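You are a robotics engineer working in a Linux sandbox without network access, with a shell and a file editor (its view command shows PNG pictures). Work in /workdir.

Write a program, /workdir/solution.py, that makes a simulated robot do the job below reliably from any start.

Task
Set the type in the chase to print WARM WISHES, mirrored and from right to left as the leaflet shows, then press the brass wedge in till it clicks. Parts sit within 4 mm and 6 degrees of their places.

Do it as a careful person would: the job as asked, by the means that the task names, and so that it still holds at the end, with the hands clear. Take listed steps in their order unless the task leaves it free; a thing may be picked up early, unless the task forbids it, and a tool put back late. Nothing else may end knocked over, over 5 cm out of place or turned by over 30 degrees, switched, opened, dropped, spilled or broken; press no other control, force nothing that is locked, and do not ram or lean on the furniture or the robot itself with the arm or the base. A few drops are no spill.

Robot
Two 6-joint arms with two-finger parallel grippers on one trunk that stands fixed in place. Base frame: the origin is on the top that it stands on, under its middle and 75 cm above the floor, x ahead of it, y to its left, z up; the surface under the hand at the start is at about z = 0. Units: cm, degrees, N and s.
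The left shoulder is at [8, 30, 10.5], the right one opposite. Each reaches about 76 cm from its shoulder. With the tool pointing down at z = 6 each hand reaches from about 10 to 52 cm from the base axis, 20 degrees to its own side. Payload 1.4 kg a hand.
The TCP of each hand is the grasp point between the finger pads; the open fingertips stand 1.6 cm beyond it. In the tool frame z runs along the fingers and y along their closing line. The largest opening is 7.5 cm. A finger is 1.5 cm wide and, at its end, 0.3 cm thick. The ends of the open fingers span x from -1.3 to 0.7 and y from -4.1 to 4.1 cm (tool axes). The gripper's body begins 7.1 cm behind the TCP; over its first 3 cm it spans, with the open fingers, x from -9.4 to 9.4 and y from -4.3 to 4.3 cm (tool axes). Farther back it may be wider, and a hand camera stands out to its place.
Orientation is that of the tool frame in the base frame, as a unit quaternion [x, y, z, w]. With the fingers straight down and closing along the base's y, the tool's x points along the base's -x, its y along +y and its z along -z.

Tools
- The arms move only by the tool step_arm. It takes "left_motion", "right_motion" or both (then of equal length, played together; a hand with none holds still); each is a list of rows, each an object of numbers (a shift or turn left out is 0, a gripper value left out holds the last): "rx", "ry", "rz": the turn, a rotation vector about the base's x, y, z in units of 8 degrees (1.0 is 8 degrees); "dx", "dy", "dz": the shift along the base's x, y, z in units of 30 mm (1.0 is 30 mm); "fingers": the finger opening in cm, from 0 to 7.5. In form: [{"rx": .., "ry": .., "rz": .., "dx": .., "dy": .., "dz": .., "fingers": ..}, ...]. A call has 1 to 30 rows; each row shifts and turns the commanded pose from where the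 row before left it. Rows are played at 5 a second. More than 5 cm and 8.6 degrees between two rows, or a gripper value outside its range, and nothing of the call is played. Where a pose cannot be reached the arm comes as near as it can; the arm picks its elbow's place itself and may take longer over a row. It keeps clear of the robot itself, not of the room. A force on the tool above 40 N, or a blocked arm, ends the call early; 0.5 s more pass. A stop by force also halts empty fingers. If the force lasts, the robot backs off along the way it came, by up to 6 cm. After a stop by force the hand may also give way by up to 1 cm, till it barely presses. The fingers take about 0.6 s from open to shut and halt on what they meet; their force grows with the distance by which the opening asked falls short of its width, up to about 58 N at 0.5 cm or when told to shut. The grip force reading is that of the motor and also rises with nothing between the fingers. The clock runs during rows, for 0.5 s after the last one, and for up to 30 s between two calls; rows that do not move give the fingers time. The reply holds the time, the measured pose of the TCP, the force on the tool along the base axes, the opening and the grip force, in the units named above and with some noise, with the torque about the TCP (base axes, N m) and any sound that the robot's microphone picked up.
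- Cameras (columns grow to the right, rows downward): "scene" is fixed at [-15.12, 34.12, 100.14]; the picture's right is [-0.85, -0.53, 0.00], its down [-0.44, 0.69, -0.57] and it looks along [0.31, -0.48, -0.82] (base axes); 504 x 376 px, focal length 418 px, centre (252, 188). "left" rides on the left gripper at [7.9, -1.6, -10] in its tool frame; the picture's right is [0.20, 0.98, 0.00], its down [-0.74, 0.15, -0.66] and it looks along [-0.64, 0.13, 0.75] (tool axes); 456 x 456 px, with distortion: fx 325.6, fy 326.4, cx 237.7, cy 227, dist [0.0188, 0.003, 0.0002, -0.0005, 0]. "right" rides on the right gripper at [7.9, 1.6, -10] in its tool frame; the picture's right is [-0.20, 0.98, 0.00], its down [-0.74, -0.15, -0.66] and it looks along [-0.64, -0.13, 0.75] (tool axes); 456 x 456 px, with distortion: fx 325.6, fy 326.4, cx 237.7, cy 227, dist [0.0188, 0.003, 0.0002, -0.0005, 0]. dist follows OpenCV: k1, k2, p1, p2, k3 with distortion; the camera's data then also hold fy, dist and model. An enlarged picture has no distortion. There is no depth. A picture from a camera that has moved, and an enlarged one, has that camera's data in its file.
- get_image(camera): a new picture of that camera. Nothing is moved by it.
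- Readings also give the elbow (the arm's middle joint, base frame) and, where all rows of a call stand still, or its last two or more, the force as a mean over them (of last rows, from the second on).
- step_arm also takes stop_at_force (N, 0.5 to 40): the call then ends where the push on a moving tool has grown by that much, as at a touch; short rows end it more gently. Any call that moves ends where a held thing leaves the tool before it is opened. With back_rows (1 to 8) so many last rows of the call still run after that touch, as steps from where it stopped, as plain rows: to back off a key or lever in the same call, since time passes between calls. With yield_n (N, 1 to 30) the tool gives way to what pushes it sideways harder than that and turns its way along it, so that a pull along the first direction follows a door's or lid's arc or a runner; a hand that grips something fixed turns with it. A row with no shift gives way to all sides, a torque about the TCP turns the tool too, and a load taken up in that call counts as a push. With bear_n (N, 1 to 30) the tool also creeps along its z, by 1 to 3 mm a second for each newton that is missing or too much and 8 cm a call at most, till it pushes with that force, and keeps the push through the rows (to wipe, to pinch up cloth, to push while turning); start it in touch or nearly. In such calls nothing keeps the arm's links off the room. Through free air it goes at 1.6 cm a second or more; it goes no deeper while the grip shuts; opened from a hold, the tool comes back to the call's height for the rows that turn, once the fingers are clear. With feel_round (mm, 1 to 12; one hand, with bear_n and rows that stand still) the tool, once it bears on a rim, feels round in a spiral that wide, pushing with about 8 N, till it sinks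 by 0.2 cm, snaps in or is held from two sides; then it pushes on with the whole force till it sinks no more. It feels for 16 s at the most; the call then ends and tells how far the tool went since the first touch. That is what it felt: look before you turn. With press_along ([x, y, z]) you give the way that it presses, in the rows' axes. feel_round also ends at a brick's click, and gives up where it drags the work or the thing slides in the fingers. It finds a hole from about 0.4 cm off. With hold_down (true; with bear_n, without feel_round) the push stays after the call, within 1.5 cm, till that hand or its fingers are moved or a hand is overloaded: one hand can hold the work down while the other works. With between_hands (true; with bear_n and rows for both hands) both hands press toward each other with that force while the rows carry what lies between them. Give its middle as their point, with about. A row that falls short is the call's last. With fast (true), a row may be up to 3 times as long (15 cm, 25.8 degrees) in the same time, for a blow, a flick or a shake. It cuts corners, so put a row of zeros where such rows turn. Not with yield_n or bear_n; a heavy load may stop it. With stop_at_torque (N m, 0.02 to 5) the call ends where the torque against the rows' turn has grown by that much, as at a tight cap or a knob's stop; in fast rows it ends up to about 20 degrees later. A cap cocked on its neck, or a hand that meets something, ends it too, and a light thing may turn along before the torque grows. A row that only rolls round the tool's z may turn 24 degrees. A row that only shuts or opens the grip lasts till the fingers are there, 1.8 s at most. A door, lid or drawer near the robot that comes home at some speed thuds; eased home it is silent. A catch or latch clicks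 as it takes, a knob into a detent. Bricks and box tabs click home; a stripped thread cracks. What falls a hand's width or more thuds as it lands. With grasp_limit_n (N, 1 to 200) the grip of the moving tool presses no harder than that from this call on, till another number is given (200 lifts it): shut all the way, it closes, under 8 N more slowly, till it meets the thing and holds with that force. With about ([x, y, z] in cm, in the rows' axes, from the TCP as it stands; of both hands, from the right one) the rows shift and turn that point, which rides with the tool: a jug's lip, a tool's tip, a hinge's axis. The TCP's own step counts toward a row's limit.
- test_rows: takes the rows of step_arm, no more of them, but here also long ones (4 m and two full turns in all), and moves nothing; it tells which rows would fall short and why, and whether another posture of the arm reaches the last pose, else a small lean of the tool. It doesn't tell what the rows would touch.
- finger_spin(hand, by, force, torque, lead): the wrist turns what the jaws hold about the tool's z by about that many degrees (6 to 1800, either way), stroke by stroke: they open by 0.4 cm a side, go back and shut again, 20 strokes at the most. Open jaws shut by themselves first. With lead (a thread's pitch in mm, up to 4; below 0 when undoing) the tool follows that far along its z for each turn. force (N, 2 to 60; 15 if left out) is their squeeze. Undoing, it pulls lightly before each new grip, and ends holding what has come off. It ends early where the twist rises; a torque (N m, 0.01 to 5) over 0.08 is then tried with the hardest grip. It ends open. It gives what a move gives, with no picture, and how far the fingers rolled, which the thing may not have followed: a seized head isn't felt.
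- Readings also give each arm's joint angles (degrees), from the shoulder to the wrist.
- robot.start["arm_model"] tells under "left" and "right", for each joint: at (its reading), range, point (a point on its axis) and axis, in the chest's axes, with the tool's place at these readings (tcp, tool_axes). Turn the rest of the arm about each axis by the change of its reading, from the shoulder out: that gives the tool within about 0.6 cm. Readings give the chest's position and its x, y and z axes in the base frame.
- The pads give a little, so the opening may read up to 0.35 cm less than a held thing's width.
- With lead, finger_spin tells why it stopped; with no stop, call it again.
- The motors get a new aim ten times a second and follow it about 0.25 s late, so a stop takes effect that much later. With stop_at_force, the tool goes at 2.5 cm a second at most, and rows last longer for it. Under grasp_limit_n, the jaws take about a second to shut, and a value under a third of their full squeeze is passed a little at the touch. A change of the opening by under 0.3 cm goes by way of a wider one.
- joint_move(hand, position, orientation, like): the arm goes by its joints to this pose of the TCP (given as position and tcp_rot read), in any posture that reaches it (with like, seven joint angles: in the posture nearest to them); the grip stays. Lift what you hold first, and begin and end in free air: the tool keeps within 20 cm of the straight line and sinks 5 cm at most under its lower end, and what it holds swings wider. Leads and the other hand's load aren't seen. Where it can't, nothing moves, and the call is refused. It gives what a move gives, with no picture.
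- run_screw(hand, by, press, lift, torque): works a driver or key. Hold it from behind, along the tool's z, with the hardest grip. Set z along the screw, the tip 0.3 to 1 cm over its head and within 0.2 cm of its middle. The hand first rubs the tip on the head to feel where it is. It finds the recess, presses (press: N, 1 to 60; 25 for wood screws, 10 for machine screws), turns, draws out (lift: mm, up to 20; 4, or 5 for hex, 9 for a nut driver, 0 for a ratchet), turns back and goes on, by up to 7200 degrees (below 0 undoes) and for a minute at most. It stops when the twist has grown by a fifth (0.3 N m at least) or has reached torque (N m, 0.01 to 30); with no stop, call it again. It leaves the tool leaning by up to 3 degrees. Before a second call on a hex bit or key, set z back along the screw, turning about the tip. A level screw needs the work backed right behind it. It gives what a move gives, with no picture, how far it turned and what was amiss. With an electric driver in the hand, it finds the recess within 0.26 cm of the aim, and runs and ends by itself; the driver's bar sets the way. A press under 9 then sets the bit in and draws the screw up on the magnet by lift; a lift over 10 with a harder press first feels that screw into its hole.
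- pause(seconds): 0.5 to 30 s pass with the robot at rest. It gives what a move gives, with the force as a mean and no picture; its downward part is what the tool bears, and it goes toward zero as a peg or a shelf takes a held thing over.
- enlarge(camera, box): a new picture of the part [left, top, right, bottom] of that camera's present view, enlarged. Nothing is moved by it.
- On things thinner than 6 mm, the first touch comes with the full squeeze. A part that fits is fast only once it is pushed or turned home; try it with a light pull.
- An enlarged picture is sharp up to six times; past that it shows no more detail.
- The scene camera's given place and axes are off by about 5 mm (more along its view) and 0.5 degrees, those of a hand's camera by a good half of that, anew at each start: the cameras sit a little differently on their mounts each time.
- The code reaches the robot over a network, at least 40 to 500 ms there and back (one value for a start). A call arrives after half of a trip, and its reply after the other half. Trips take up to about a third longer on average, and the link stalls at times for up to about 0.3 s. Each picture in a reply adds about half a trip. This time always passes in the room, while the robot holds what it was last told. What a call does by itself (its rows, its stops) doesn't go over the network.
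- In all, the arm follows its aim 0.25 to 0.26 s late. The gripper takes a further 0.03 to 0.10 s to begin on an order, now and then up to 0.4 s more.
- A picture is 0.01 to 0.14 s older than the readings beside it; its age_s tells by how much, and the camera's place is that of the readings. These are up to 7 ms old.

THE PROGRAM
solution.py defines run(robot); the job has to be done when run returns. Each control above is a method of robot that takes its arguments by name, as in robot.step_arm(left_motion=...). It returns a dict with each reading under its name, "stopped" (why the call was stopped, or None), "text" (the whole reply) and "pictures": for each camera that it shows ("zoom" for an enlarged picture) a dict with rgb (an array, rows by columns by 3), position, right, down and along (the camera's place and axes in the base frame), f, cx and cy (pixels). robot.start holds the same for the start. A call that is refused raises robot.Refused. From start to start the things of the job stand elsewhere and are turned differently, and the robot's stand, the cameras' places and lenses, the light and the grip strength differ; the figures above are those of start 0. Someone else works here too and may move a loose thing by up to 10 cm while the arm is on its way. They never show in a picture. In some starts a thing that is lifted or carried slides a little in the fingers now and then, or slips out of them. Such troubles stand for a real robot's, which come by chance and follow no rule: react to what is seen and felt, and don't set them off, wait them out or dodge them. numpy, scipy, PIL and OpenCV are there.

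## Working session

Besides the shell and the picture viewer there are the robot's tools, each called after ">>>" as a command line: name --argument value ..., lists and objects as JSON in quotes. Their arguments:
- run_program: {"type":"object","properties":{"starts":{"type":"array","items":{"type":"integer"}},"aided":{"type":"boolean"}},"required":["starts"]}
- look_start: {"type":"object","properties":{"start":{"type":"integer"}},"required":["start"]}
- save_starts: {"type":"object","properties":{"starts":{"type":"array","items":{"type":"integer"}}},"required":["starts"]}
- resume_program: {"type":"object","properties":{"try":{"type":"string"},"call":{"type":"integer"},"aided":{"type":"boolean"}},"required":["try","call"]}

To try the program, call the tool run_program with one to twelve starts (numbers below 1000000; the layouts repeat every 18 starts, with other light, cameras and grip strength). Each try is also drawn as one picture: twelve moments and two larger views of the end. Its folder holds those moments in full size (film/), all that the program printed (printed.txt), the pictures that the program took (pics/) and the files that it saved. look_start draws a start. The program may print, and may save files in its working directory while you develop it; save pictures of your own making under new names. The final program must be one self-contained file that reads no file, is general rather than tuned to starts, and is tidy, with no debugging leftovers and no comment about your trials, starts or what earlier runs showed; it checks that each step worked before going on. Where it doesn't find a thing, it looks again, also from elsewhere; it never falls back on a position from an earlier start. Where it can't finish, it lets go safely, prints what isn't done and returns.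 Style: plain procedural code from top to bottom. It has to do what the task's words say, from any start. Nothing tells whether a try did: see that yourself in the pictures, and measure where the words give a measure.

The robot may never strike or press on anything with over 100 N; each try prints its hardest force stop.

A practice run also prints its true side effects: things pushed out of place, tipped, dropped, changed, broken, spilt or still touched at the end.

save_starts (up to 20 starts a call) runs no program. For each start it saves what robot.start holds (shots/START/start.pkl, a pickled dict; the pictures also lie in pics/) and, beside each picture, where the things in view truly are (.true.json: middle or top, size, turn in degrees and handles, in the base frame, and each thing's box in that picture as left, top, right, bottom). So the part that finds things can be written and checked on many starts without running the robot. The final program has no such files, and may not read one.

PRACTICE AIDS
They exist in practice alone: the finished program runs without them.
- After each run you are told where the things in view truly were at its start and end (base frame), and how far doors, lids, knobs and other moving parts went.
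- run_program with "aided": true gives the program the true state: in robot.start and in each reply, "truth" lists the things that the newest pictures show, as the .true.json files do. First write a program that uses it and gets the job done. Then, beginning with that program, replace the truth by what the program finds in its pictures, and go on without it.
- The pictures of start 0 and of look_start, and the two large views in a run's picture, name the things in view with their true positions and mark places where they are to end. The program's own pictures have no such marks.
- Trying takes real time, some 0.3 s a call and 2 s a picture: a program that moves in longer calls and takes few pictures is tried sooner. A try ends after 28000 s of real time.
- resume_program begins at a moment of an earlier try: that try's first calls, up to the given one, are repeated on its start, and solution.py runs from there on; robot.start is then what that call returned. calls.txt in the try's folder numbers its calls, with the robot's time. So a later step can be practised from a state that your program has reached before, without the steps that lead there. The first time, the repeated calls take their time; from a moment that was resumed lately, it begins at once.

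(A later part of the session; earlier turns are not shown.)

```bash
cd /workdir && cat src/g_work.py
```

```text
# ---------------------------------------------------------------- handling the parts

def rise(job, hand, height=HOVER):
    move(job, hand, raised(true_pose(job, hand), height), pace=1.0)


def load_of(job, hand):
    return true_pose(job, hand) @ job[hand]["held"]["in_hand"]


def has_clicked(job):
    return len(job["line"]) >= len(LINE) and any("snap" in sound or "click" in sound for sound in job["heard"])


def bear_down(job, hand, force):
    play(job, hand, np.zeros((14, 6)), bear_n=force, press_along=[0, 0, -1])


def hover(job, hand, tool, fingers=None):
    """Bring the hand above a pose. A pose that it cannot get to is shunned from then on."""
    make_way(job, hand, tool)
    if travel(job, hand, raised(tool, HOVER), fingers) and can_reach(job, hand, tool):
        return True
    say("   hover failed", difference(raised(tool, HOVER), true_pose(job, hand)))
    job["shunned"].append((hand, tool))
    return False


def find_again(view, thing, cm, boxes):
    """Fit a thing that should be within cm of where it was. One that is farther off must show plainly. Returns the fit, or None."""
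    kind, place = thing["kind"], place_of(thing)
    found = refit(view, kind, thing["pose"], cm, 1.5 * cm, 4, boxes)
    say("   sight", kind, f2(found, ("sight", "body", "ink", "like", "score", "tan", "brass")), found and difference(found["pose"], thing["pose"]))
    if is_sure(found) or found and (found["body"] > 0.55 and found["tan"] > 0.35 or found["like"] > 0.8 and found["ink"] > 0.7):
        return found
    if cm < 0.5:
        return None
    ray = unit(place - eye_of(view))
    poses = np.array([shift(*depth * ray) @ thing["pose"] @ spin(Z, turn) for depth, turn in product(range(-2, 3), (-8, 0, 8))])
    found = best_of(refit(view, kind, pose) for _, _, pose in guesses(view, {kind: poses}, place, 2.2, 0.12)[:3])
    say("   sight wider", kind, f2(found, ("sight", "body", "ink", "like", "score", "tan", "brass")), found and difference(found["pose"], thing["pose"]))
    return found if is_sure(found) else None


def sight_thing(job, hand, thing, cm):
    """Find a thing again in the hand's picture, within cm of where it was. Returns it anew, or None.

    S and H look much the same upside down, so each sight adds to the evidence for one way round.
    """
    kind, place = thing["kind"], place_of(thing)
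    view, boxes = look(job, hand, place, 10 + 4 * cm), obstacles(job, place, thing)
    read_colours(job, view)
    found = find_again(view, thing, cm, boxes)
    if found is None:
        return None
    evidence = thing["evidence"]
    if kind in "SH":
        ways = [refit(view, kind, found["pose"] @ spin(Z, turn), 0.08, 0.3, 1.5, boxes) or found for turn in (0, 180)]
        evidence += ways[0]["score"] - ways[1]["score"]
        say("   way round", kind, round(evidence, 2), [(round(w["score"], 2), round(w["ink"], 2), round(w["like"], 2)) for w in ways], true_turn(job, kind, found["pose"]))
        if evidence < -0.5:
            found, evidence = ways[1], -evidence
    forget(job, thing)
    job["things"].append({**record(job, found, thing), "sure": thing["sure"], "looks": thing["looks"], "evidence": evidence})
    calibrate(job, hand)
    return job["things"][-1]


def pick(job, thing, grip):
    """Take a thing that the hand hovers over. Returns whether the hand holds it."""
    hand, to_tool, lying = grip["hand"], inverse(grip["in_hand"]), levelled(thing["kind"], thing["pose"])
    tool = lying @ to_tool
    for cm, height in ((0.6, 3.0), (0.25, 0.0)):
        place = place_of(thing)
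        thing = None if thing["camera"] == "scene" else sight_thing(job, hand, thing, cm)
        if thing is None or np.linalg.norm(difference(thing["pose"], lying)[3:]) > 90:
            rise(job, hand, max(0.0, 9 - true_pose(job, hand)[2, 3]))
            if thing is None:
                job["shunned"].append((hand, tool))
                glance(job, hand, place, 24)
            return False
        tool = thing["pose"] @ to_tool
        move(job, hand, raised(tool, height + 0.3), pace=0.8)
        settle(job, hand, raised(tool, height), 0.4 if height else 0.15, 1.5)
    say("   at", difference(tool, true_pose(job, hand)))
    if is_at(job, hand, tool, 0.5, 4):
        set_fingers(job, hand, 0)
        width = max(opening(job, hand), WIDTH["I"]) if grip["loose"] else grip["width"]
        job[hand]["held"] = {**grip, "as_taken": grip["in_hand"], "width": width, "from": thing["pose"]}
    say("   closed", opening(job, hand), job["now"][hand + "_grasp_force"])
    if not is_holding(job, hand):
        job["shunned"].append((hand, tool))
        release(job, hand, grip["width"] + SPREAD)
        return False
    forget(job, thing)
    rise(job, hand)
    return True


def release(job, hand, width):
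    job[hand]["held"] = None
    set_fingers(job, hand, width)
    rise(job, hand)
    open_wide(job, hand)


def sight_load(job, hand, view):
    """Find how the load sits between the fingers: about as it was taken, unless it has clearly slid."""
    held, tool = job[hand]["held"], tool_in(job, view)
    view = {**view, "clear": clear_of_robot(job, view, [np.sign(job[hand]["lens"][1, 3])])}
    load = tool @ held["as_taken"]
    pivot = frame(tool[:3, :3], middle_of(held["kind"], load))
    boxes = boxes_of(CHASE, job["chase"]["pose"])
    found, slid = None, False
    for cm, degrees, margin in ((0.15, 1.5, 0), (0.6, 1.5, 2), (0.6, 15, 5)):
        other = fit(view, held["kind"], load, np.array([cm, 0.08, cm, 1.2, degrees, 1.2]), pivot, boxes)
        if other and (found is None or other["score"] > found["score"] + margin):
            found, slid = other, margin > 0
    say("   load", f2(found), found and difference(inverse(tool) @ found["pose"], held["as_taken"]), slid and "SLID")
    if found is None or found["body"] < 0.45:
        return False
    held["in_hand"] = inverse(tool) @ found["pose"]
    if slid:
        held["as_taken"] = held["in_hand"]
    return True


def sight_work(job, hand, span, reach):
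    """Look at the load and at the chase around it. Returns whether both are there."""
    view = look(job, hand, load_of(job, hand)[:3, 3], span)
    if not (is_holding(job, hand) and sight_load(job, hand, view)):
        return False
    load = boxes_of(job[hand]["held"]["kind"], load_of(job, hand))
    return sight_chase(job, view, reach, load) or sight_chase(job, view, 2 * reach, load)


def load_in_chase(job, hand):
    return inverse(job["chase"]["pose"]) @ load_of(job, hand)


def tool_for(job, hand, pose):
    """The tool's pose that puts the load into a pose in the chase's frame."""
    return job["chase"]["pose"] @ pose @ inverse(job[hand]["held"]["in_hand"])


def steer(job, hand, goal, within, tries=4):
    """Bring the load within these distances, along the chase's axes, of a pose. Returns False where it is blocked.

    Along an axis with no limit the load is left to the rails. A push that gets it no farther is taken back.
    """
    unmade = np.zeros(3)
    for turn in range(tries + 1):
        miss = difference(goal, load_in_chase(job, hand))
        say("      steer", -miss, np.round(job["now"][hand + "_ft_force"]))
        if (np.abs(miss[:3]) < within).all() and np.abs(miss[3:]).max() < 1.5 or has_clicked(job):
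            break
        if turn > 1 and np.linalg.norm(unmade) > 1.4:
            play(job, hand, [np.r_[0.5 * unit(unmade) - unmade, 0, 0, 0] / 2] * 2)
            say("      blocked", unmade)
            return False
        tool = tool_for(job, hand, shift(*-miss[:3] * np.isinf(within)) @ goal)
        if turn == tries or move(job, hand, tool, pace=0.6):
            break
        unmade += difference(tool, true_pose(job, hand))[:3]
    return True


def follow(job, hand, poses):
    """Lead the load through poses in the chase's frame. Returns False where it has got onto a rail.

    Its height and its place along the channel are corrected on the way. Across, the soft arm gives way to the rails.
    """
    lifted, side = 0.0, np.sign((poses[1] - poses[0])[1, 3])
    for before, pose in zip(poses, poses[1:]):
        miss = (load_in_chase(job, hand) - before)[:3, 3]
        say("      follow", load_in_chase(job, hand)[1, 3].round(2), difference(load_in_chase(job, hand), before), np.round(job["now"][hand + "_ft_force"]))
        if load_in_chase(job, hand)[1, 3] * side > 0.5:
            return False
        lift = np.clip(lifted - np.clip(0.8 * miss[2], -0.15, 0.25), -0.6, 0.5) - lifted
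        lifted += lift
        step = difference(tool_for(job, hand, shift(-0.5 * miss[0], 0, lift) @ pose), tool_for(job, hand, before))
        play(job, hand, [step / 2] * 2)
    return True


def rolled(entry, side, roll, across, depth):
    """A part's pose, rolled to one side, with its foot so far off to that side and its lower edge so far below the rails."""
    height = RAIL_TOP - depth + DEPTH / 2 * np.sin(np.radians(roll))
    return shift(entry[0, 3], side * across, height) @ spin(X, -side * roll) @ frame(entry[:3, :3])


def is_between_rails(job, hand):
    across, height = load_in_chase(job, hand)[1:3, 3]
    return abs(across) < 0.22 and height < RAIL_TOP - 0.35 or abs(across) < 0.42 and height < FLOOR + 0.35


def tilt_in(job, hand, entry, side, roll, deeper):
    """Dip one lower edge of the load between the rails, lay its side against a rail and level it as it goes down."""
    dip = 0.028 * roll + deeper
    ways = ((1, -0.42, dip), (1, -0.14, dip), (1, 0.14, dip + 0.05), (1, 0.42, dip + 0.12), (0.85, 0.68, 0.7),
            (0.56, 0.68, 0.75), (0.28, 0.68, 0.75), (0, 0.5, 0.75), (0, 0, 0.75))
    poses = [rolled(entry, side, share * roll, across, depth) for share, across, depth in ways]
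    steer(job, hand, poses[0], (0.4, 0.3, 0.12), 2)
    if not (follow(job, hand, poses) and sight_work(job, hand, 20, 0.25)):
        return False
    say("      led", difference(load_in_chase(job, hand), entry), np.round(job["now"][hand + "_ft_force"]))
    if abs(load_in_chase(job, hand)[1, 3]) < 0.22:
        steer(job, hand, poses[-1], (0.4, np.inf, 0.25), 2)
    return is_between_rails(job, hand)


def look_over(job, hand, entry):
    """Hover where the end of the line, or of the channel, shows in front of the load, and look."""
    tool, chase = tool_for(job, hand, entry), job["chase"]["pose"]
    mark = min(line_end(job) + 1.5, 9.5) if entry[0, 3] > -6.5 else -10.0
    back = mark - 2.5 * np.sign(tool[:3, 0] @ chase[:3, 0]) - entry[0, 3]
    make_way(job, hand, tool)
    for share in (1, 0.5, 0):
        if travel(job, hand, raised(tool_for(job, hand, shift(share * back) @ entry), HOVER)):
            return sight_work(job, hand, 40, 2)
    job["shunned"].append((hand, tool))
    return False


def lower_in(job, hand, entry, slot):
    """Bring the load down between the rails and into its slot. Returns whether it is there."""
    tool = tool_for(job, hand, entry)
    tools = np.array([tool] + [tool_for(job, hand, rolled(entry, side, roll, -0.4, 0.4)) for side, roll in ROLLS])
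    joints, spare = joints_for(job[hand], tools)
    gaps = table_gap(job, hand, tools, DEPTH, obstacles(job, tool[:3, 3]))
    room = np.minimum(room_gap(job, hand, joints, DEPTH), 3 * gaps)[1:]
    merit = np.minimum(spare[1:], 8) + 4 * np.minimum(room, 1) + ROLLS[:, 1] / 4 + np.minimum(spare[1:], 30) / 60
    say("   rolls", spare, gaps, room)
    rolls = []
    if gaps[0] > -0.7 and can_reach(job, hand, tool):
        move(job, hand, tool_for(job, hand, raised(entry, 4.0)))
        rolls = [ROLLS[index] for index in np.argsort(-merit) if can_reach(job, hand, tools[index + 1])]
    if not rolls:
        say("   no room to set it")
        job["shunned"].append((hand, tool))
    deeper = 0.1 * (job[hand]["held"]["kind"] == WEDGE)
    for side, roll in np.repeat(rolls[:2], 2, axis=0):
        steer(job, hand, rolled(entry, side, roll, -0.45, -1.5), (0.4, 0.4, 0.4), 2)
        if sight_work(job, hand, 20, 0.25):
            close = rolled(entry, side, roll, -0.5, -0.35)
            steer(job, hand, close, (0.25, 0.2, 0.25), 3)
            if load_in_chase(job, hand)[2, 3] > close[2, 3] + 0.7:
                say("   IN THE WAY", difference(load_in_chase(job, hand), close))
                break
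            if tilt_in(job, hand, entry, side, roll, deeper) and slide_up(job, hand, slot) or has_clicked(job):
                return True
        say("   MISSED", side * roll, load_in_chase(job, hand)[:3, 3] - entry[:3, 3])
        deeper = np.clip(deeper + 0.16 * np.sign(side * load_in_chase(job, hand)[1, 3]), -0.2, 0.35)
        rise(job, hand, FLOOR + 3.5 - load_in_chase(job, hand)[2, 3])
    rise(job, hand, FLOOR + HOVER - load_in_chase(job, hand)[2, 3])
    return False


def slide_up(job, hand, slot):
    """Slide the load along the channel to its slot and stand it on the floor. Returns whether it stands there."""
    for _ in range(3):
        free = steer(job, hand, raised(slot, 0.3), (0.07, np.inf, 0.2), 3)
        sight_work(job, hand, 22, 0.2)
        if not free or abs(load_in_chase(job, hand)[0, 3] - slot[0, 3]) < 0.12:
            break
    if free and is_between_rails(job, hand):
        steer(job, hand, shift(NUDGE[len(job["line"])], 0, 0.2) @ slot, (0.1, np.inf, 0.25), 2)
    if is_between_rails(job, hand):
        steer(job, hand, slot, (np.inf, np.inf, 0.12), 2)
    say("      final", difference(load_in_chase(job, hand), slot), np.round(job["now"][hand + "_ft_force"]))
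    return is_between_rails(job, hand) and load_in_chase(job, hand)[2, 3] < FLOOR + 0.45


def seat_of(job, view, kind, slot):
    """How a part sits near a slot, in the chase's frame; None unless it stands between the rails there."""
    chase = job["chase"]["pose"]
    found = fit(view, kind, chase @ slot, np.array([0.25, 0.15, 0.25, 2, 2, 2]), chase @ raised(slot, BODY), boxes_of(CHASE, chase))
    if found is None:
        return None
    seat = inverse(chase) @ found["pose"]
    miss = np.abs(difference(seat, slot))
    say("   seat", f2(found), difference(seat, slot))
    plain = found["body"] > (0.75 if kind == WEDGE else 0.45) and found["score"] > 0
    if kind != WEDGE and unit(eye_of(view) - place_of(found))[2] > 0.8:
        plain &= likeness(view, kind, found["pose"]) > 0.4
        say("   seat like", likeness(view, kind, found["pose"]))
    return seat if plain and (miss < (0.8, 0.3, 0.5, 7, 7, 6)).all() else None


def is_seated(job, hand, kind, slot):
    """Whether a part is seen to stand in its slot: from where the hand is, or else from above."""
    point = carry(job["chase"]["pose"], slot[:3, 3])
    for slant, reach in ((None, 0.4), (8, 2), (28, 2)):
        hand = hand if slant is None else aim(job, HANDS, point, 20, slant=slant)
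        view = hand and look(job, hand, point, 22)
        if (view and sight_chase(job, view, reach, boxes_of(kind, job["chase"]["pose"] @ slot))
                and seat_of(job, view, kind, slot) is not None):
            return True
    return False


def set_in_line(job, hand):
    """Put the load into its slot. Returns whether it is seen to stand there; else it is held still or lies astray."""
    kind, slot = (job[hand]["held"][key] for key in ("kind", "slot"))
    entry = entry_of(kind, slot)
    if not look_over(job, hand, entry):
        return False
    calibrate(job, hand)
    if not lower_in(job, hand, entry, slot):
        return False
    if kind == WEDGE and not has_clicked(job):
        bear_down(job, hand, 10)
        say("   HELD PRESS", difference(load_in_chase(job, hand), slot), np.round(job["now"][hand + "_ft_force"]), job["heard"])
    release(job, hand, DEPTH + 1.0)
    if has_clicked(job) or is_seated(job, hand, kind, slot):
        set_line(job, job["line"] + [(kind, slot)])
        return True
    lose(job, kind, carry(job["chase"]["pose"], slot[:3, 3]))
    return False


def put_down(job, hand, pose):
    held = job[hand]["held"]
    if not hover(job, hand, pose @ inverse(held["in_hand"])):
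        return False
    if not held["loose"]:
        sight_load(job, hand, look(job, hand, load_of(job, hand)[:3, 3], 12))
    tool = pose @ inverse(held["in_hand"])
    move(job, hand, raised(tool, 0.6), pace=0.8)
    settle(job, hand, tool, 0.1, 1.5, 2)
    say("   put", difference(tool, true_pose(job, hand)), np.round(job["now"][hand + "_ft_force"]))
    release(job, hand, held["width"] + SPREAD)
    notice(job, look(job, hand, pose[:3, 3], 14))
    if not any(thing["sure"] for thing in known_near(job, held["kind"], pose[:3, 3])):
        say("   not seen where it was put")
        lose(job, held["kind"], pose[:3, 3])
        inspect(job, middle_of(held["kind"], pose))
    return True


def set_aside(job, hand):
    """Put the load down on bare wood, on the face that is lowest now, or else back where it was."""
    held, load = job[hand]["held"], load_of(job, hand)
    spots = np.repeat(free_spots(job, load[:3, 3]), 12, axis=0)
    lying = held["from"] if held["loose"] else FACES[face_of(load)]
    for lag in (0, 6, -6, 13, -13):
        turns = spin(Z, np.arange(len(spots)) * 30.0) @ lying @ spin(held["in_hand"][1, :3], lag)
        poses = resting(held["kind"], turns, spots)
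        costs = grip_costs(job, [held], poses, obstacles(job, spots))[0] + np.arange(len(spots)) / 150
        if any(put_down(job, hand, poses[index]) for index in np.argsort(costs)[:4] if costs[index] < np.inf):
            return
    if not put_down(job, hand, held["from"]):
        raise Stuck("there is no room to put a part down")
```

```bash
cd /workdir && cat src/e_know.py
```

```text
# ---------------------------------------------------------------- what is known of the table

def new_job(robot):
    """All that the program knows. The line holds the kinds and poses, in the chase's frame, of the blocks set."""
    job = {"robot": robot, "now": robot.start, "wood tones": {}, "sightings": [], "things": [], "chase": None,
           "shunned": [], "lost": {}, "patience": 220, "heading": None, "heard": []}
    job.update({name: np.zeros(CORE.shape, bool) for name in ("table", "wood", "tray", "searched")})
    job.update({name: np.zeros(CORE.shape) for name in ("views", "votes")})
    job.update({hand: arm_from(robot.start, hand) for hand in HANDS})
    set_line(job, [])
    measure_room(job)
    return job


def place_of(thing):
    return middle_of(thing["kind"], thing["pose"])


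def apart(first, second):
    return np.linalg.norm((first - second)[..., :2], axis=-1)


def known_near(job, kind, point):
    return [thing for thing in job["things"] if thing["kind"] == kind and apart(place_of(thing), point) < 4]


def forget(job, thing):
    job["things"] = [other for other in job["things"] if other is not thing]


def over_chase(job, points, margin=0.0):
    if job["chase"] is None:
        return np.zeros(np.shape(points)[:-1], bool)
    return (np.abs(carry(inverse(job["chase"]["pose"]), points)[..., :2]) < np.add(PLATE, margin)).all(-1)


def measure_room(job):
    """Whatever large area has not been seen to be table counts as a wall."""
    unseen = ~(job["table"] | CORE | over_chase(job, CELLS, 1.5))
    tall = cv2.morphologyEx(unseen.astype(np.uint8), cv2.MORPH_OPEN, np.ones((int(8 / PITCH) + 1,) * 2))
    job["room"] = PITCH * (cv2.distanceTransform(1 - tall, cv2.DIST_L2, 5) - cv2.distanceTransform(tall, cv2.DIST_L2, 5))


def is_calibrated(job, camera):
    return camera == "scene" or any(seen["camera"] == camera for seen in job["sightings"])


def chart(job, view):
    """Enter in the map the wood and the trays that a picture shows, short of their far borders. Near and steep sights count most."""
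    slant, doubt = (64, 1.6) if view["camera"] == "scene" else (70, 0.4)
    sight = table_in_sight(view, slant=slant) & table_in_sight(view, CELLS + doubt * Z, 80)
    wood, tray = (sample(view, layer, CELLS) > 0.6 for layer in ("wood", "tray"))
    beyond = sum(sample(view, layer, CELLS + doubt * Z) for layer in ("wood", "tray")) > 0.6
    table = cv2.morphologyEx(((wood | tray) & beyond & sight).astype(np.uint8), cv2.MORPH_OPEN, np.ones((3, 3)))
    labels = cv2.connectedComponents(table)[1]
    joined = np.isin(labels, labels[(job["room"] > 0) & (table > 0)])
    weight = eye_of(view)[2] ** 2 / np.linalg.norm(CELLS - eye_of(view), axis=-1) ** 4
    job["views"] += weight * sight
    job["votes"] += weight * joined
    job["table"] = job["votes"] > 0.4 * job["views"]
    job["wood"] |= joined & wood
    job["tray"] |= joined & tray
    measure_room(job)


def record(job, found, before=None):
    """Turn a fit into a thing. Near sights of upright things are kept to learn the arms' errors from."""
    view = found["view"]
    thing = {key: found[key] for key in ("kind", "pose", "score")}
    thing.update({key: view[key] for key in ("camera", "joints", "read")})
    thing.update(local=inverse(view["pose"]) @ found["pose"], scale=scale_at(view, found["pose"][:3, 3]),
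                 sure=found["sure"] if "sure" in found else is_sure(found), before=before, looks=0,
                 evidence=before["evidence"] if before else 0.0)
    if view["camera"] != "scene" and thing["sure"] and tilt(thing["pose"]) < 12 and (
            found["sight"] > 0.45 if thing["kind"] == CHASE else thing["scale"] > 15 and not over_chase(job, place_of(thing))):
        job["sightings"].append(thing)
    return thing


def sighted_poses(job, things):
    cameras = np.array([thing["read"] for thing in things])
    for hand in HANDS:
        own = [index for index, thing in enumerate(things) if thing["camera"] == hand]
        if own:
            joints = np.array([things[index]["joints"] for index in own])
            cameras[own] = placed_camera(job, {"camera": hand, "read": cameras[own], "joints": joints})
    return cameras @ np.array([thing["local"] for thing in things])


def calibrate(job, hand):
    """Find the errors of the joint readings with which things stand level on the table and stay where they were."""
    arm, seen = job[hand], [thing for thing in job["sightings"] if thing["camera"] == hand][-60:]
    if not seen:
        return
    earlier = [thing["before"] or thing for thing in seen]
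    cm, degrees = np.array([(0.15 + 4 / thing["scale"], 0.6 if thing["kind"] == CHASE else 0.5 + 30 / thing["scale"])
                            for thing in seen]).T
    earlier_cm = np.array([1.5 if thing["camera"] == "scene" else 0.15 + 4 / thing["scale"] for thing in earlier])

    def misses(slack):
        arm["slack"] = slack
        poses, before = sighted_poses(job, seen), sighted_poses(job, earlier)
        turned = np.degrees(np.cross(before[:, :3, 0], poses[:, :3, 0])[:, 2])
        return np.r_[slack / [1.2, 1.5, 1.5, 2, 2, 3], (poses[:, 2, 3] - 0.1) / (cm + 0.1), turned / (degrees + 0.5),
                     (np.degrees(poses[:, :2, 2]).T / degrees).ravel(),
                     ((poses - before)[:, :3, 3].T / np.hypot(cm, earlier_cm)).ravel()]

    arm["slack"] = least_squares(misses, arm["slack"], loss="soft_l1", max_nfev=12).x
    for thing in job["things"] + [job["chase"]]:
        if thing and thing["camera"] == hand:
            thing["pose"] = sighted_poses(job, [thing])[0]


def calibrate_lens(job, hand):
    """Find where the camera sits on the hand, from the open fingertips in its picture."""
    view = look(job, hand)
    view.update(pose=job[hand]["given_lens"], clear=np.ones_like(view["clear"]))
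    fits = [fit(view, FINGERS, np.eye(4), np.repeat([cm, 0.3], 3), np.eye(4)) for cm in (0.3, 0.5, 0.8)]
    found = max(filter(None, fits), key=lambda item: item["body"], default=None)
    if found and found["body"] > 0.72:
        job[hand]["lens"] = inverse(found["pose"]) @ job[hand]["given_lens"]
        return True
    return False


def set_line(job, line):
    job["line"] = line
    SHAPES[CHASE] = filled_chase(line)


def sight_chase(job, view, reach, load=()):
    """Find the chase again, within reach of where it was. Returns whether it is there."""
    old = job["chase"]["pose"]
    starts, spread = [old], np.repeat([min(reach, 0.45), min(2.5 * reach, 1.3)], 3)
    if reach > 0.5:
        turns = old @ spin(Z, np.arange(-3 * reach, 3.1 * reach, 1.5))
        starts += [pose for _, _, pose in guesses(view, {CHASE: turns}, carry(old, 1.3 * Z), reach, 0.25)[:3]]
    others = [(pose, low - 0.15, high + 0.25) for pose, low, high in load]
    nearest = shift(np.clip(carry(inverse(old), tool_in(job, view)[:3, 3])[0], -10, 10), 0, FLOOR)
    fits = filter(None, [fit(view, CHASE, pose, spread, pose @ nearest, others, 0.07) for pose in starts])
    found = max(fits, key=lambda item: item["score"] - 1.5 * apart(item["pose"][:3, 3], old[:3, 3]), default=None)
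    say("   chase", reach, f2(found), found and difference(inverse(old) @ found["pose"], np.eye(4)))
    if found is None or found["body"] < 0.52 or found["sight"] < 0.12:
        return False
    job["chase"] = record(job, {**found, "sure": True}, job["chase"])
    return True


def in_line(job, points, margin):
    """Which points are at the blocks already set, or at the brass inlay."""
    if job["chase"] is None:
        return np.zeros(np.shape(points)[:-1], bool)
    local = carry(inverse(job["chase"]["pose"]), points)
    end = min([pose[0, 3] - WIDTH[kind] / 2 for kind, pose in job["line"]], default=np.inf)
    along = (local[..., 0] > end) | (local[..., 0] < INLAY + 0.5)
    return along & (np.abs(local[..., 1]) < CHANNEL[1] + margin) & over_chase(job, points)


def is_loose(job, found):
    return not in_line(job, place_of(found), 0.2) or found["kind"] == WEDGE and found["sure"]


def fallen_near(job, view, point):
    """The parts still to be set that got away near a point, if the picture is near enough to find them askew."""
    if view["camera"] == "scene" or scale_at(view, point) < 11:
        return []
    return [kind for kind in sorted({*LINE[len(job["line"]):], WEDGE} & set(job["lost"])) if apart(job["lost"][kind], point) < 15]


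def inherit(job, found):
    """Take a fit for the known thing of its kind that is nearest, if it has not been moved."""
    twins = [thing for thing in job["things"] if thing["kind"] == found["kind"] and thing["sure"]]
    known = min(twins, key=lambda thing: apart(place_of(thing), place_of(found)), default=None)
    if known is None or apart(place_of(known), place_of(found)) > 3.5:
        return None
    turned = Rotation.from_matrix((inverse(known["pose"]) @ found["pose"])[:3, :3]).as_rotvec(degrees=True)
    if found["kind"] in (*"I*ONSH", WEDGE) and abs(turned[2]) > 160:
        if found["kind"] in "SH" and known["evidence"] < 0.5:
            return None
        found["pose"] = found["pose"] @ spin(Z, 180)
    return known if np.linalg.norm(difference(known["pose"], found["pose"])[3:]) < 15 else None


def notice(job, view):
    """Bring the map and the things up to date with a picture."""
    read_colours(job, view)
    if is_calibrated(job, view["camera"]):
        chart(job, view)
    if job["chase"] and job["chase"]["sure"]:
        if (table_in_sight(view, slant=50) & over_chase(job, CELLS)).sum() * PITCH ** 2 > 110 and view["camera"] != "scene":
            sight_chase(job, view, 3)
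    else:
        spots = ([job["chase"]["pose"][:3, 3]] if job["chase"] else []) + grey_spots(view)
        for found in filter(None, (find_chase(view, spot, 9, job["heading"]) for spot in spots)):
            job["chase"] = record(job, found)
            break
    scales = view["f"] / np.linalg.norm(CELLS - eye_of(view), axis=-1)
    sight = table_in_sight(view, CELLS + 1.5 * Z, 62) & (scales > 6)
    brass = cv2.GaussianBlur(sample(view, "brass", CELLS + 1.5 * Z), (0, 0), 0.9 / PITCH) > 0.3
    where = sight & (job["room"] > -6) & (CELLS[..., 0] > -8) & (~in_line(job, CELLS, 0.6) | brass & (WEDGE in job["lost"]))
    tan, fresh = view["tan"].copy(), []
    for _ in range(20):
        spot = next_spot(view, tan, where)
        if spot is None:
            break
        found = recognise(view, spot, fallen_near(job, view, spot))
        if found and (is_sure(found) or found["body"] > 0.66 and found["tan"] > 0.6):
            tan[silhouette(view, found["kind"], found["pose"], 0.4)] = 0
            found["sure"] = is_sure(found)
            if is_loose(job, found) and all(apart(place_of(found), place_of(new)) > 1 for new in fresh):
                fresh.append(record(job, found, inherit(job, found)))
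        cv2.circle(tan, project(view, spot).astype(int).tolist(), int(1.3 * scale_at(view, spot)), 0, -1)
    plain = cv2.erode((sight & table_in_sight(view, slant=55)).astype(np.uint8), np.ones((int(4 / PITCH) + 1,) * 2)) > 0
    job["searched"] |= plain
    any_tan = cv2.GaussianBlur(sample(view, "tan", CELLS + 1.5 * Z), (0, 0), 1.2 / PITCH) > 0.1
    for old in list(job["things"]):
        place = place_of(old)
        near = [new for new in fresh if new["before"] is old or apart(place_of(new), place) < 1.6
                or new["kind"] == old["kind"] and apart(place_of(new), place) < 3.5]
        coarser = (view["camera"] == "scene" != old["camera"] and old["sure"]
                   and any(new["kind"] == old["kind"] and apart(place_of(new), place) < 2.5 for new in near))
        if not coarser and (any(new["sure"] or not old["sure"] for new in near) or on_map(plain & ~any_tan, place)):
            forget(job, old)
            for new in near:
                new["looks"] = old["looks"]
        else:
            fresh = [new for new in fresh if not any(new is other for other in near)]
    job["things"] = [thing for thing in job["things"] + fresh if is_loose(job, thing)]


def survey(job):
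    """Go over the table with the scene camera."""
    whole = look(job, "scene")
    notice(job, whole)
    for x, y in product((12, 42), (-20, -52, 12, 40)):
        point = np.array([x, y, 0.0])
        if (table_in_sight(whole) & (apart(CELLS, point) < 15) & (job["room"] > 0)).sum() > 150:
            notice(job, look(job, "scene", point, 38))


def glance(job, hand, point, span):
    """Look at a point from where the hand is."""
    known = is_calibrated(job, hand)
    view = look(job, hand, point, span)
    notice(job, view)
    calibrate(job, hand)
    if is_calibrated(job, hand) and not known:
        chart(job, {**view, "pose": placed_camera(job, view)})


def inspect(job, point, hands=HANDS, distance=20.0, span=16.0, **wishes):
    """Look at a point with a hand's camera. Returns that hand, or None."""
    hand = aim(job, hands, point, distance, **wishes)
    if hand:
        glance(job, hand, point, span)
    return hand


def oversee(job, point, span):
    """Look at a point with the scene camera, with the arms out of its way. Returns whether it is in that picture."""
    lens = job["robot"].start["pictures"]["scene"]
    pixel = project({"pose": camera_of(lens), "f": lens["f"], "centre": (lens["cx"], lens["cy"])}, point)
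    if (pixel < 8).any() or (pixel > np.array(lens["rgb"].shape[1::-1]) - 8).any():
        return False
    for hand in HANDS:
        step_aside(job, hand, np.linspace(point, (point + lens["position"]) / 2, 16), np.zeros(16))
    notice(job, look(job, "scene", point, span))
    return True


def search(job, near, radius=200.0, from_above=True):
    """Look at one more part of the table that has not been searched, near a point. Returns whether there was one."""
    reach = np.minimum(*(apart(CELLS, job[hand]["points"][0]) for hand in HANDS))
    left = ~job["searched"] & (reach > 6) & (reach < 62) & (CELLS[..., 0] > -3) & (job["room"] > -5)
    left &= (apart(CELLS, near) < radius) & (apart(CELLS, np.zeros(3)) > 7)
    worth = cv2.GaussianBlur((left * np.where(job["room"] > 0, 1, 0.4)).astype(np.float32), (0, 0), 3 / PITCH)
    worth *= left * (worth > 0.12) / (1 + apart(CELLS, near) / 15)
    if worth.max() <= 0:
        return False
    point = CELLS[np.unravel_index(worth.argmax(), worth.shape)]
    say("   search", point)
    if not (from_above and oversee(job, point, 34) and on_map(job["searched"], point)):
        inspect(job, point, distance=27, span=60, slant=22)
    job["searched"] |= apart(CELLS, point) < 4
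    return True


def lose(job, kind, point):
    """Note that a part has got away near a point, so that the table around it is searched again."""
    job["searched"] &= apart(CELLS, point) > 15
    job["lost"][kind] = point * (X + Y)


def examine(job, thing):
    """Look at a thing from near: from above, and then from its sides in turn. One that is not there is forgotten."""
    place, turn = place_of(thing), thing["looks"] % 5
    level = thing["pose"][:3, np.abs(thing["pose"][2, :3]).argmin()]
    toward = spin(Z, np.degrees(np.arctan2(level[1], level[0])) % 90 + 90 * turn)[:3, 0]
    thing["looks"] += 1
    near = inspect(job, place, **({"slant": 45, "toward": toward} if turn and not thing["sure"] else {}))
    if not near:
        oversee(job, place, 20)
    elif thing["sure"] and on_map(job["room"], place) < 12:
        view = look(job, near)
        read_colours(job, view)
        chart(job, view)
    if any(other is thing for other in job["things"]) and (near and not thing["sure"] or thing["looks"] > 2):
        forget(job, thing)
    if thing["sure"] and not known_near(job, thing["kind"], place):
        lose(job, thing["kind"], place)


def take_for_hidden(job, thing, kind):
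    """Try whether a block that shows no glyph from any side is of this kind, lying on its face or else on a side."""
    place = place_of(thing)
    thing["looks"] += 1
    hand = aim(job, HANDS, place, 20, slant=30)
    if hand:
        view = look(job, hand, place, 12)
        read_colours(job, view)
        on_face, found = (identify(view, place, [kind], turns) for turns in (UPRIGHT @ spin(X, 180), TIPPED))
        if on_face and (found is None or on_face["score"] > found["score"] - 1.5):
            found = on_face
        best = recognise(view, place)
        say("   hidden", f2(found, ("sight", "body", "score", "tan")), f2(best))
        if found and best and not is_sure(best) and found["body"] > 0.66 and found["score"] > best["score"] - 1.5:
            forget(job, thing)
            job["things"].append({**record(job, found), "sure": True})


def locate(job, kind):
    """A thing of this kind, seen from near if that can be done. The table is searched three times for it."""
    rounds = 0
    while job["patience"] > 0:
        job["patience"] -= 1
        alike = [place_of(thing) for thing in job["things"] if thing["kind"] == kind]
        near = job["lost"].get(kind, (alike + [job["chase"]["pose"][:3, 3]])[0])
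        on_table = [thing for thing in job["things"] if on_map(job["room"], place_of(thing)) > -4 * thing["sure"]]
        sure = [thing for thing in on_table if thing["sure"] and thing["kind"] == kind and thing["looks"] < 7]
        unsure = sorted((thing for thing in on_table if not thing["sure"] and thing["looks"] < 6), key=lambda thing: (
            thing["looks"] > 0, thing["kind"] != kind, apart(place_of(thing), near) / 10 - thing["score"]))
        likely = [thing for thing in unsure if thing["looks"] == 0 or thing["scale"] > 15 and thing["score"] > 2.5 and thing["looks"] < 5]
        blank = [thing for thing in unsure if thing["looks"] == 5 and thing["scale"] > 15 and apart(place_of(thing), near) < 20]
        in_the_way = [thing for thing in sure + unsure if over_chase(job, place_of(thing)) and (thing["sure"] or thing["looks"] < 3)]
        if in_the_way and kind in job["lost"]:
            sure, likely = ([thing for thing in in_the_way if thing["sure"] == way] for way in (True, False))
        if sure:
            thing = min(sure, key=lambda item: item["looks"] / 3 - min(item["score"], 6))
            if thing["scale"] > 15 and (thing["camera"] != "scene" or thing["looks"]) or thing["looks"] > 1:
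                return thing
            say("   examine", kind, place_of(thing), thing["score"], thing["scale"])
            examine(job, thing)
        elif likely:
            say("   examine unsure", likely[0]["kind"], place_of(likely[0]), likely[0]["score"], likely[0]["looks"])
            examine(job, likely[0])
        elif blank and kind in job["lost"]:
            take_for_hidden(job, blank[0], kind)
        elif search(job, near, from_above=rounds != 1):
            continue
        elif unsure:
            say("   examine unsure", unsure[0]["kind"], place_of(unsure[0]), unsure[0]["score"], unsure[0]["looks"])
            take_for_hidden(job, unsure[0], kind) if unsure[0]["looks"] == 5 else examine(job, unsure[0])
        elif rounds < 2:
            rounds += 1
            job["searched"][:] = False
            job["things"] = [{**thing, "looks": 0} for thing in on_table if thing["sure"]]
        else:
            break
    raise Stuck(f"no part {kind} is to be found")


def locate_chase(job, hands=HANDS):
    """Find the chase, and see from above which end is which."""
    for attempt in range(16):
        if job["chase"] is None:
            if not search(job, job["lost"].get(CHASE, 28 * X)):
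                job["searched"][:] = False
            continue
        old = job["chase"]
        old["sure"] = False
        side = {"slant": 25, "toward": (old["pose"] @ spin(Z, 90 * attempt))[:3, 0]} if attempt else {}
        inspect(job, old["pose"][:3, 3], hands, distance=30, span=45, **side)
        if job["chase"]["sure"]:
            job["heading"] = heading(job["chase"]["pose"])
            return
        if job["chase"] is old and attempt % 3 == 2:
            lose(job, CHASE, old["pose"][:3, 3])
            job["chase"] = None
        hands = HANDS
    raise Stuck("the chase is not to be found")
```

```bash
cd /workdir && cat src/a_head.py && sed -n 150,332p src/b_arm.py
```

```text
"""Set WARM * WISHES in the type chase, mirrored from the START end, and press the wedge home.

Lengths are in cm, angles in degrees unless a name says otherwise. A pose is a 4 x 4 matrix.
A block's frame has its origin under its middle, x to the right of its mirrored glyph and y to the
glyph's top. The chase's frame has its origin under its middle, x toward START and y like a set block.
"""
from itertools import product

import cv2
import numpy as np
from scipy.optimize import least_squares
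from scipy.spatial.transform import Rotation

HANDS = ("right", "left")
LINE = "WARM*WISHES"
WEDGE, CHASE, FINGERS = "wedge", "chase", "fingers"
EITHER_WAY = ("I", "*", WEDGE)
X, Y, Z = np.eye(3)

# Blocks: widths, and the glyphs' outlines (holes after a slash) in tenths of a mm.
WIDTH = {"W": 2.5, "A": 2.0, "R": 1.7, "M": 2.3, "*": 2.2, "I": 1.0, "S": 1.5, "H": 1.8, "E": 1.4,
         "O": 2.1, "N": 1.9, "T": 1.6, WEDGE: 1.4}
DEPTH, BODY, FACE, DRAFT = 2.6, 2.1, 2.3, 0.02
WEDGE_TOP, WEDGE_RINGS = 3.2, ((0.96, 2.55, 0.0), (1.36, 2.55, 0.85), (1.36, 2.55, 3.18))
GLYPHS = {
    "W": "-105 100 -65 -100 -27 -100 0 50 27 -100 65 -100 105 100 73 100 46 -55 18 100 -18 100 -46 -55 -73 100",
    "A": "-21 100 -80 -100 -46 -100 -31 -48 31 -48 46 -100 80 -100 21 100 / 0 66 24 -17 -24 -17",
    "R": "-23 100 -45 85 -57 62 -57 28 -49 0 -27 -17 -65 -100 -32 -100 2 -25 34 -25 34 -100 65 -100 65 100"
         " / -13 69 34 69 34 7 -11 8 -26 23 -26 54",
    "M": "-95 100 -95 -100 -61 -100 -61 49 -14 -100 14 -100 61 49 61 -100 95 -100 95 100 44 100 0 -44 -44 100",
    "*": "15 -9 41 -9 58 -27 80 -21 99 0 80 21 58 27 41 9",
    "I": "-19 100 -19 -100 19 -100 19 100",
    "S": "-21 100 -44 84 -51 52 -26 47 -20 63 -11 71 9 72 23 61 23 45 16 27 -17 16 -42 5 -54 -24 -54 -55"
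         " -46 -83 -23 -100 21 -100 46 -80 55 -47 30 -39 24 -59 8 -67 -14 -68 -29 -54 -27 -31 -14 -18"
         " 17 -9 41 7 49 35 48 62 40 85 18 100",
    "H": "-70 100 -70 -100 -36 -100 -36 -14 36 -14 36 -100 70 -100 70 100 36 100 36 20 -36 20 -36 100",
    "E": "-45 100 -45 70 25 70 25 17 -40 17 -40 -14 25 -14 25 -70 -50 -70 -50 -100 50 -100 50 100",
    "O": "-27 100 -66 73 -85 25 -85 -25 -66 -73 -27 -100 27 -100 66 -73 85 -25 85 25 66 73 27 100"
         " / -16 67 16 67 41 46 52 0 41 -46 16 -67 -16 -67 -41 -46 -52 0 -41 46",
    "N": "74 100 32 100 -42 -50 -42 100 -74 100 -74 -100 -32 -100 42 50 42 -100 74 -100",
    "T": "-59 100 -59 70 -14 70 -14 -100 14 -100 14 70 59 70 59 100",
}

# The chase: half sizes of plate, rails and channel, and the heights of the channel's floor and the rails.
PLATE, RAILS, CHANNEL = (12.8, 3.95), (12.34, 2.36), (11.15, 1.36)
FLOOR, RAIL_TOP = 0.8, 1.8
INLAY = -11.75

# For each part: how far from tight it is set, so that the play in the line is shared out, and the last push along the
# channel that brings it into touch with the part before it or, for the wedge, with the far end.
EASE = (0.0,) * 9 + (0.13, 0.22, 0.45)
NUDGE = (0.35,) * 9 + (0.0, 0.0, -0.35)

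# The sides and the rolls with which a part is tilted in between the rails.
ROLLS = np.array([(1, 17.0), (-1, 17.0), (1, 12.0), (-1, 12.0)])

# The gripper as balls in the tool frame: x, y (for a finger, outward from its pad), z and radius.
FINGER_BALLS = np.array([
    [0.3, 0.12, 1.35, 0.25], [-0.5, 0.12, 1.35, 0.25], [0.25, 0.18, 0.7, 0.36], [-0.9, 0.18, 0.7, 0.36],
    [0.15, 0.25, -0.2, 0.48], [-1.45, 0.25, -0.2, 0.48], [0.0, 0.5, -1.6, 0.7], [-2.4, 0.5, -1.6, 0.7],
    [-0.1, 0.9, -3.6, 1.0], [-3.7, 0.9, -3.3, 1.0], [-0.3, 1.3, -6.0, 1.4], [-5.6, 1.3, -5.3, 1.3],
    [-8.3, 1.3, -6.2, 1.4]])
PALM_BALLS = np.array([
    [-0.6, -3.4, -7.5, 1.5], [-0.6, 3.4, -7.5, 1.5], [-8.2, -3.4, -7.5, 1.5], [-8.2, 3.4, -7.5, 1.5],
    [-7.6, 0, -9.5, 2.3], [-4.4, 0, -11.5, 3.2], [-4.4, 0, -16.4, 3.6]])
MAST_BALLS = np.array([[0, 0, 2, 5.2], [0, 0, 6.5, 4.0], [-15, -4, 65, 5], [-15, 4, 65, 5]]
                      + [[0.32 * (4 - z), 0, z, 2.9] for z in range(10, 62, 3)])
FINGER_EDGE = np.array([[-2.97, 0, -1.46], [-0.67, 0, 1.55], [0.46, 0, 1.57], [0.58, 0.22, 1.51], [0.6, 0.61, -0.77]])
TIP, WIDE_OPEN = 1.6, 7.5
FOOT_PLATE, CAMERA_BALL = np.array([2.2, 9.1, 4.45]), 19

# The map of the table: its cells, and the space between the arms that is taken to be free of tall things.
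PITCH = 0.5
CELLS = np.stack(np.meshgrid(np.arange(-20, 80, PITCH), np.arange(-100, 70, PITCH), 0.0, indexing="ij"), -1)[:, :, 0]
CORE = (CELLS[..., 0] < 38) & (np.abs(CELLS[..., 1]) < 40)
LEAFLET_LEAN, TRAY_RIM = 0.27, 0.8


class Stuck(Exception):
    """The job cannot go on."""


class Slipped(Exception):
    """A part has left the fingers."""


# ---------------------------------------------------------------- poses

def frame(turn=None, place=(0, 0, 0)):
    turn = np.eye(3) if turn is None else np.asarray(turn)
    pose = np.zeros(turn.shape[:-2] + (4, 4))
    pose[..., :3, :3], pose[..., :3, 3], pose[..., 3, 3] = turn, place, 1
    return pose


def shift(x=0.0, y=0.0, z=0.0):
    return frame(None, (x, y, z))


def spin(axis, degrees):
    """The turn about a unit axis through the origin; degrees may be an array."""
    angle = np.radians(degrees)[..., None, None]
    cross = np.cross(np.eye(3), axis)
    return frame(np.eye(3) + np.sin(angle) * cross + (1 - np.cos(angle)) * (cross @ cross))


def inverse(pose):
    return np.linalg.inv(pose)


def carry(pose, points):
    return np.asarray(points) @ np.swapaxes(pose[..., :3, :3], -1, -2) + (
        pose[..., None, :3, 3] if pose.ndim > 2 else pose[:3, 3])


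def unit(vectors):
    return vectors / (np.linalg.norm(vectors, axis=-1, keepdims=True) + 1e-12)


def difference(goal, pose):
    """The shift and the rotation vector, in the base's axes, that take pose to goal."""
    turn = Rotation.from_matrix(goal[:3, :3] @ pose[:3, :3].T).as_rotvec(degrees=True)
    return np.r_[goal[:3, 3] - pose[:3, 3], turn]


def offset(step):
    return frame(Rotation.from_rotvec(step[3:], degrees=True).as_matrix(), step[:3])


def raised(pose, height):
    return shift(z=height) @ pose


def heading(pose):
    return np.degrees(np.arctan2(pose[1, 0], pose[0, 0]))


def tilt(pose):
    return np.degrees(np.arccos(np.clip(pose[2, 2], -1, 1)))


def pointing_down(place, yaw=0.0, lean=0.0):
    """A tool pose. At yaw 0 the camera is on the robot's side; a positive lean tips the hand toward it."""
    return shift(*place) @ spin(Z, yaw) @ spin(Y, 180.0 - lean)


    own = radii[10:] + 0.6 * (np.arange(10, len(radii)) == CAMERA_BALL)
    plates = [np.maximum(np.abs(read[:, 10:] - job[side]["points"][0] * (X + Y)) - FOOT_PLATE, 0) for side in HANDS]
    return np.min([gap_between(read[:, 10:], own, read[:, :5], radii[:5] + (0, 0.8, 0, 0, 0)) + 0.5,
                   (np.linalg.norm(plates, axis=-1) - radii[10:]).min((0, 2)) - 0.7,
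                   gap_between(read, radii, MAST_BALLS[:, :3], MAST_BALLS[:, 3]) + 0.3,
                   gap_between(read, radii, others[0, :count], other_radii[:count] + 1.5 * (np.arange(count) > 2)) - 0.5,
                   (wall_gap(job, true[:, 4:]) - radii[4:]).min(1)], axis=0)


def table_gap(job, hand, tools, width, boxes):
    """The least distance from the hand to boxes, given as (pose, low corner, high corner), and to the trays' rims."""
    balls = hand_balls(job[hand], width)
    centres, radii = carry(tools, balls[:, :3]), balls[:, 3]
    gaps = [(centres[..., 2] - radii - np.where(balls[:, 2] > -1, -1.0, TRAY_RIM)).min(1)]
    for pose, low, high in boxes:
        local = carry(inverse(pose), centres)
        gaps.append((np.linalg.norm(local - np.clip(local, low, high), axis=-1) - radii).min(1))
    return np.min(gaps, axis=0)


def cruise_gap(job, hand, joints, other_arm=True):
    """Like room_gap for the hand as it is now, which must also stay above all that lies on the table."""
    held, width = job[hand]["held"], opening(job, hand)
    load = None if held is None else held["in_hand"]
    centres, radii = outline(job[hand], joints, width, load)
    above = (centres[:, 6:, 2] - radii[6:]).min(1) - (3.6 if held else 6.5)
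    return np.minimum(room_gap(job, hand, joints, width, load, other_arm), above)


def between(start, goal, degrees):
    return np.linspace(start, goal, int(np.abs(goal - start).max() / degrees) + 2)


def plan_way(job, hand, goal):
    """Joint postures that lead from the present one to goal with room to spare, or None."""
    arm, start = job[hand], true_joints(job, hand)
    ends = cruise_gap(job, hand, np.array([start, goal]))

    def free(*stations):
        way = np.vstack([between(a, b, 3) for a, b in zip(stations, stations[1:])])
        gone, left = (np.abs(way - end).max(1) for end in (start, goal))
        needed = np.minimum(1.5, np.minimum(ends[0] - 0.2 + 0.04 * gone, ends[1] - 0.2 + 0.04 * left))
        return (cruise_gap(job, hand, way) >= needed).all()

    if free(start, goal):
        return [start, goal]
    chance = np.random.default_rng(0)
    for spread in (8, 16, 30, 45):
        vias = start + (goal - start) * np.sort(chance.random((150, 2, 1)), axis=1)
        vias += (chance.normal(size=(150, 1, 6)) + 0.5 * chance.normal(size=(150, 2, 6))) * spread * 0.8
        vias = np.clip(vias, arm["range"][:, 0] + arm["slack"] + 4, arm["range"][:, 1] + arm["slack"] - 4)
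        vias[..., 4] = np.clip(vias[..., 4], 40, 140)
        vias = vias[(cruise_gap(job, hand, vias.reshape(-1, 6)).reshape(-1, 2) > 1.5).all(1)]
        detour = sum(np.linalg.norm(b - a, axis=-1) for a, b in
                     ((start, vias[:, 0]), (vias[:, 0], vias[:, 1]), (vias[:, 1], goal)))
        for first, second in vias[np.argsort(detour)][:60]:
            if free(start, first, second, goal):
                return [start, first, second, goal]
    return None


# ---------------------------------------------------------------- moving

def rows_of(steps):
    names = ("dx", "dy", "dz", "rx", "ry", "rz")
    return [dict(zip(names, (np.asarray(step) / [3, 3, 3, 8, 8, 8]).tolist())) for step in steps]


def play(job, hand, steps, fingers=None, **options):
    """Run steps (shift in cm, turn in degrees) as rows. Returns whether the robot stopped them short."""
    rows = rows_of(steps)
    if rows and fingers is not None:
        rows[0]["fingers"] = float(fingers)
    for first in range(0, len(rows), 30):
        job["now"] = job["robot"].step_arm(**{hand + "_motion": rows[first:first + 30]}, **options)
        job["heard"] += [line for line in job["now"]["text"].splitlines() if line.startswith("heard")]
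        if job[hand]["held"] and opening(job, hand) < job[hand]["held"]["width"] - 0.5:
            raise Slipped
        if job["now"]["stopped"] or "out of reach" in job["now"]["text"]:
            return True
    return False


def set_fingers(job, hand, width, **options):
    play(job, hand, np.zeros((3, 6)), width, **options)


def open_wide(job, hand):
    """Open the fingers as far as there is room for them."""
    for width in (WIDE_OPEN, 6.0, 4.5):
        if width < opening(job, hand) + 0.3 or room_gap(job, hand, true_joints(job, hand), width)[0] > 0.8:
            break
    if width > opening(job, hand) + 0.3:
        set_fingers(job, hand, width)


def move(job, hand, goal, pace=1.5, **options):
    """Go straight to a true pose, by at most pace cm a row. Returns whether the robot stopped it."""
    arm = job[hand]
    joints, spare = joints_for(arm, goal)
    read = joints[0] - arm["slack"] if spare[0] > -1 else read_joints(job, hand)
    step = difference(inverse(correction(arm, read)) @ goal, read_pose(job, hand))
    count = int(max(np.linalg.norm(step[:3]) / pace, np.linalg.norm(step[3:]) / 5)) + 1
    return play(job, hand, [step / count] * count, **options)


def can_reach(job, hand, goal):
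    """Ask the robot whether it would go straight to a pose that is near."""
    rows = rows_of([difference(goal, true_pose(job, hand))])
    return "short" not in job["robot"].test_rows(**{hand + "_motion": rows})["text"]


def is_at(job, hand, goal, cm, degrees):
    miss = difference(goal, true_pose(job, hand))
    return np.linalg.norm(miss[:3]) < cm and np.linalg.norm(miss[3:]) < degrees


def settle(job, hand, goal, cm=0.3, degrees=2.0, tries=3, **options):
    """Correct the pose until the readings agree with goal. Where something is in the way, the push is taken back."""
    for _ in range(tries):
        before = difference(goal, true_pose(job, hand))
        if is_at(job, hand, goal, cm, degrees) or move(job, hand, goal, **options):
            break
        after = difference(goal, true_pose(job, hand))
        if np.linalg.norm(after[:3]) > max(0.7, 0.75 * np.linalg.norm(before[:3])):
            play(job, hand, [-(before + after / 2) / 3] * 3)
            return False
    return is_at(job, hand, goal, cm, degrees)


def travel(job, hand, goal, fingers=None):
    """Take the hand through free air to a true pose. Returns whether it got there."""
    arm = job[hand]
    joints, spare = joints_for(arm, goal)
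    clear = spare[0] > 0 and room_gap(job, hand, joints, min(opening(job, hand), fingers or WIDE_OPEN))[0] > -0.6
    if clear and fingers and fingers < opening(job, hand) - 0.3:
        set_fingers(job, hand, fingers)
    way = plan_way(job, hand, joints[0]) if clear else None
    if way is None:
        return False
    postures = np.vstack([between(a, b, 0.7) for a, b in zip(way, way[1:])])
    poses = tool_at(arm, postures - arm["slack"])
    steps, last = [], read_pose(job, hand)
    for index, pose in enumerate(poses):
        step = difference(pose, last)
        ease = min(1.0, 0.35 + 0.05 * min(index, len(poses) - index))
        if np.linalg.norm(step[:3]) > 2.6 * ease or np.linalg.norm(step[3:]) > 6 * ease or index == len(poses) - 1:
            steps.append(step)
            last = pose
    centres, radii = outline(arm, postures[-1], opening(job, hand))
    wary = {"stop_at_force": 20} if (wall_gap(job, centres[0, 4:]) - radii[4:]).min() < 4 else {}
    quick = max(0, len(steps) - 8) if wary else len(steps)
    if play(job, hand, steps[:quick], fingers) and job["now"]["stopped"] or play(job, hand, steps[quick:], fingers, **wary):
        return False
    return is_at(job, hand, goal, 0.6, 3) or is_at(job, hand, goal, 3, 10) and settle(job, hand, goal, 0.6, 3, **wary)


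def step_aside(job, hand, lane, lane_radii):
    """Take an arm away from some balls."""
    arm, now = job[hand], true_joints(job, hand)

    def distance(joints):
        centres, radii = outline(arm, joints, WIDE_OPEN)
        return np.minimum(gap_between(centres[:, 3:], radii[3:], lane, lane_radii), 10)

    stands = ((20, 13, 0), (26, 13, 0), (35, 13, 0), (22, 22, 25), (30, 30, 45))
    poses = np.array([shift(*arm["points"][0, :2]) @ spin(Z, swing) @ pointing_down((reach, 0, height), lean=lean)
                      for swing, (reach, height, lean) in product(range(-105, 106, 15), stands)])
    joints, spare = joints_for(arm, poses)
    gain = distance(joints) - distance(now) - np.abs(joints - now).max(1) / 40
    gain[(spare < 4) | (cruise_gap(job, hand, joints) < 1.5)] = 0
    for index in np.argsort(-gain)[:6]:
        if gain[index] < 1.5 or travel(job, hand, poses[index]):
            break


def make_way(job, hand, goal):
    """Take the other arm away from the postures by which this arm goes to a pose."""
    postures = np.linspace(true_joints(job, hand), joints_for(job[hand], goal)[0][0], 6)[1:]
    lane, radii = outline(job[hand], postures, WIDE_OPEN)
    step_aside(job, other_hand(hand), lane.reshape(-1, 3), np.tile(radii, len(postures)))
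```

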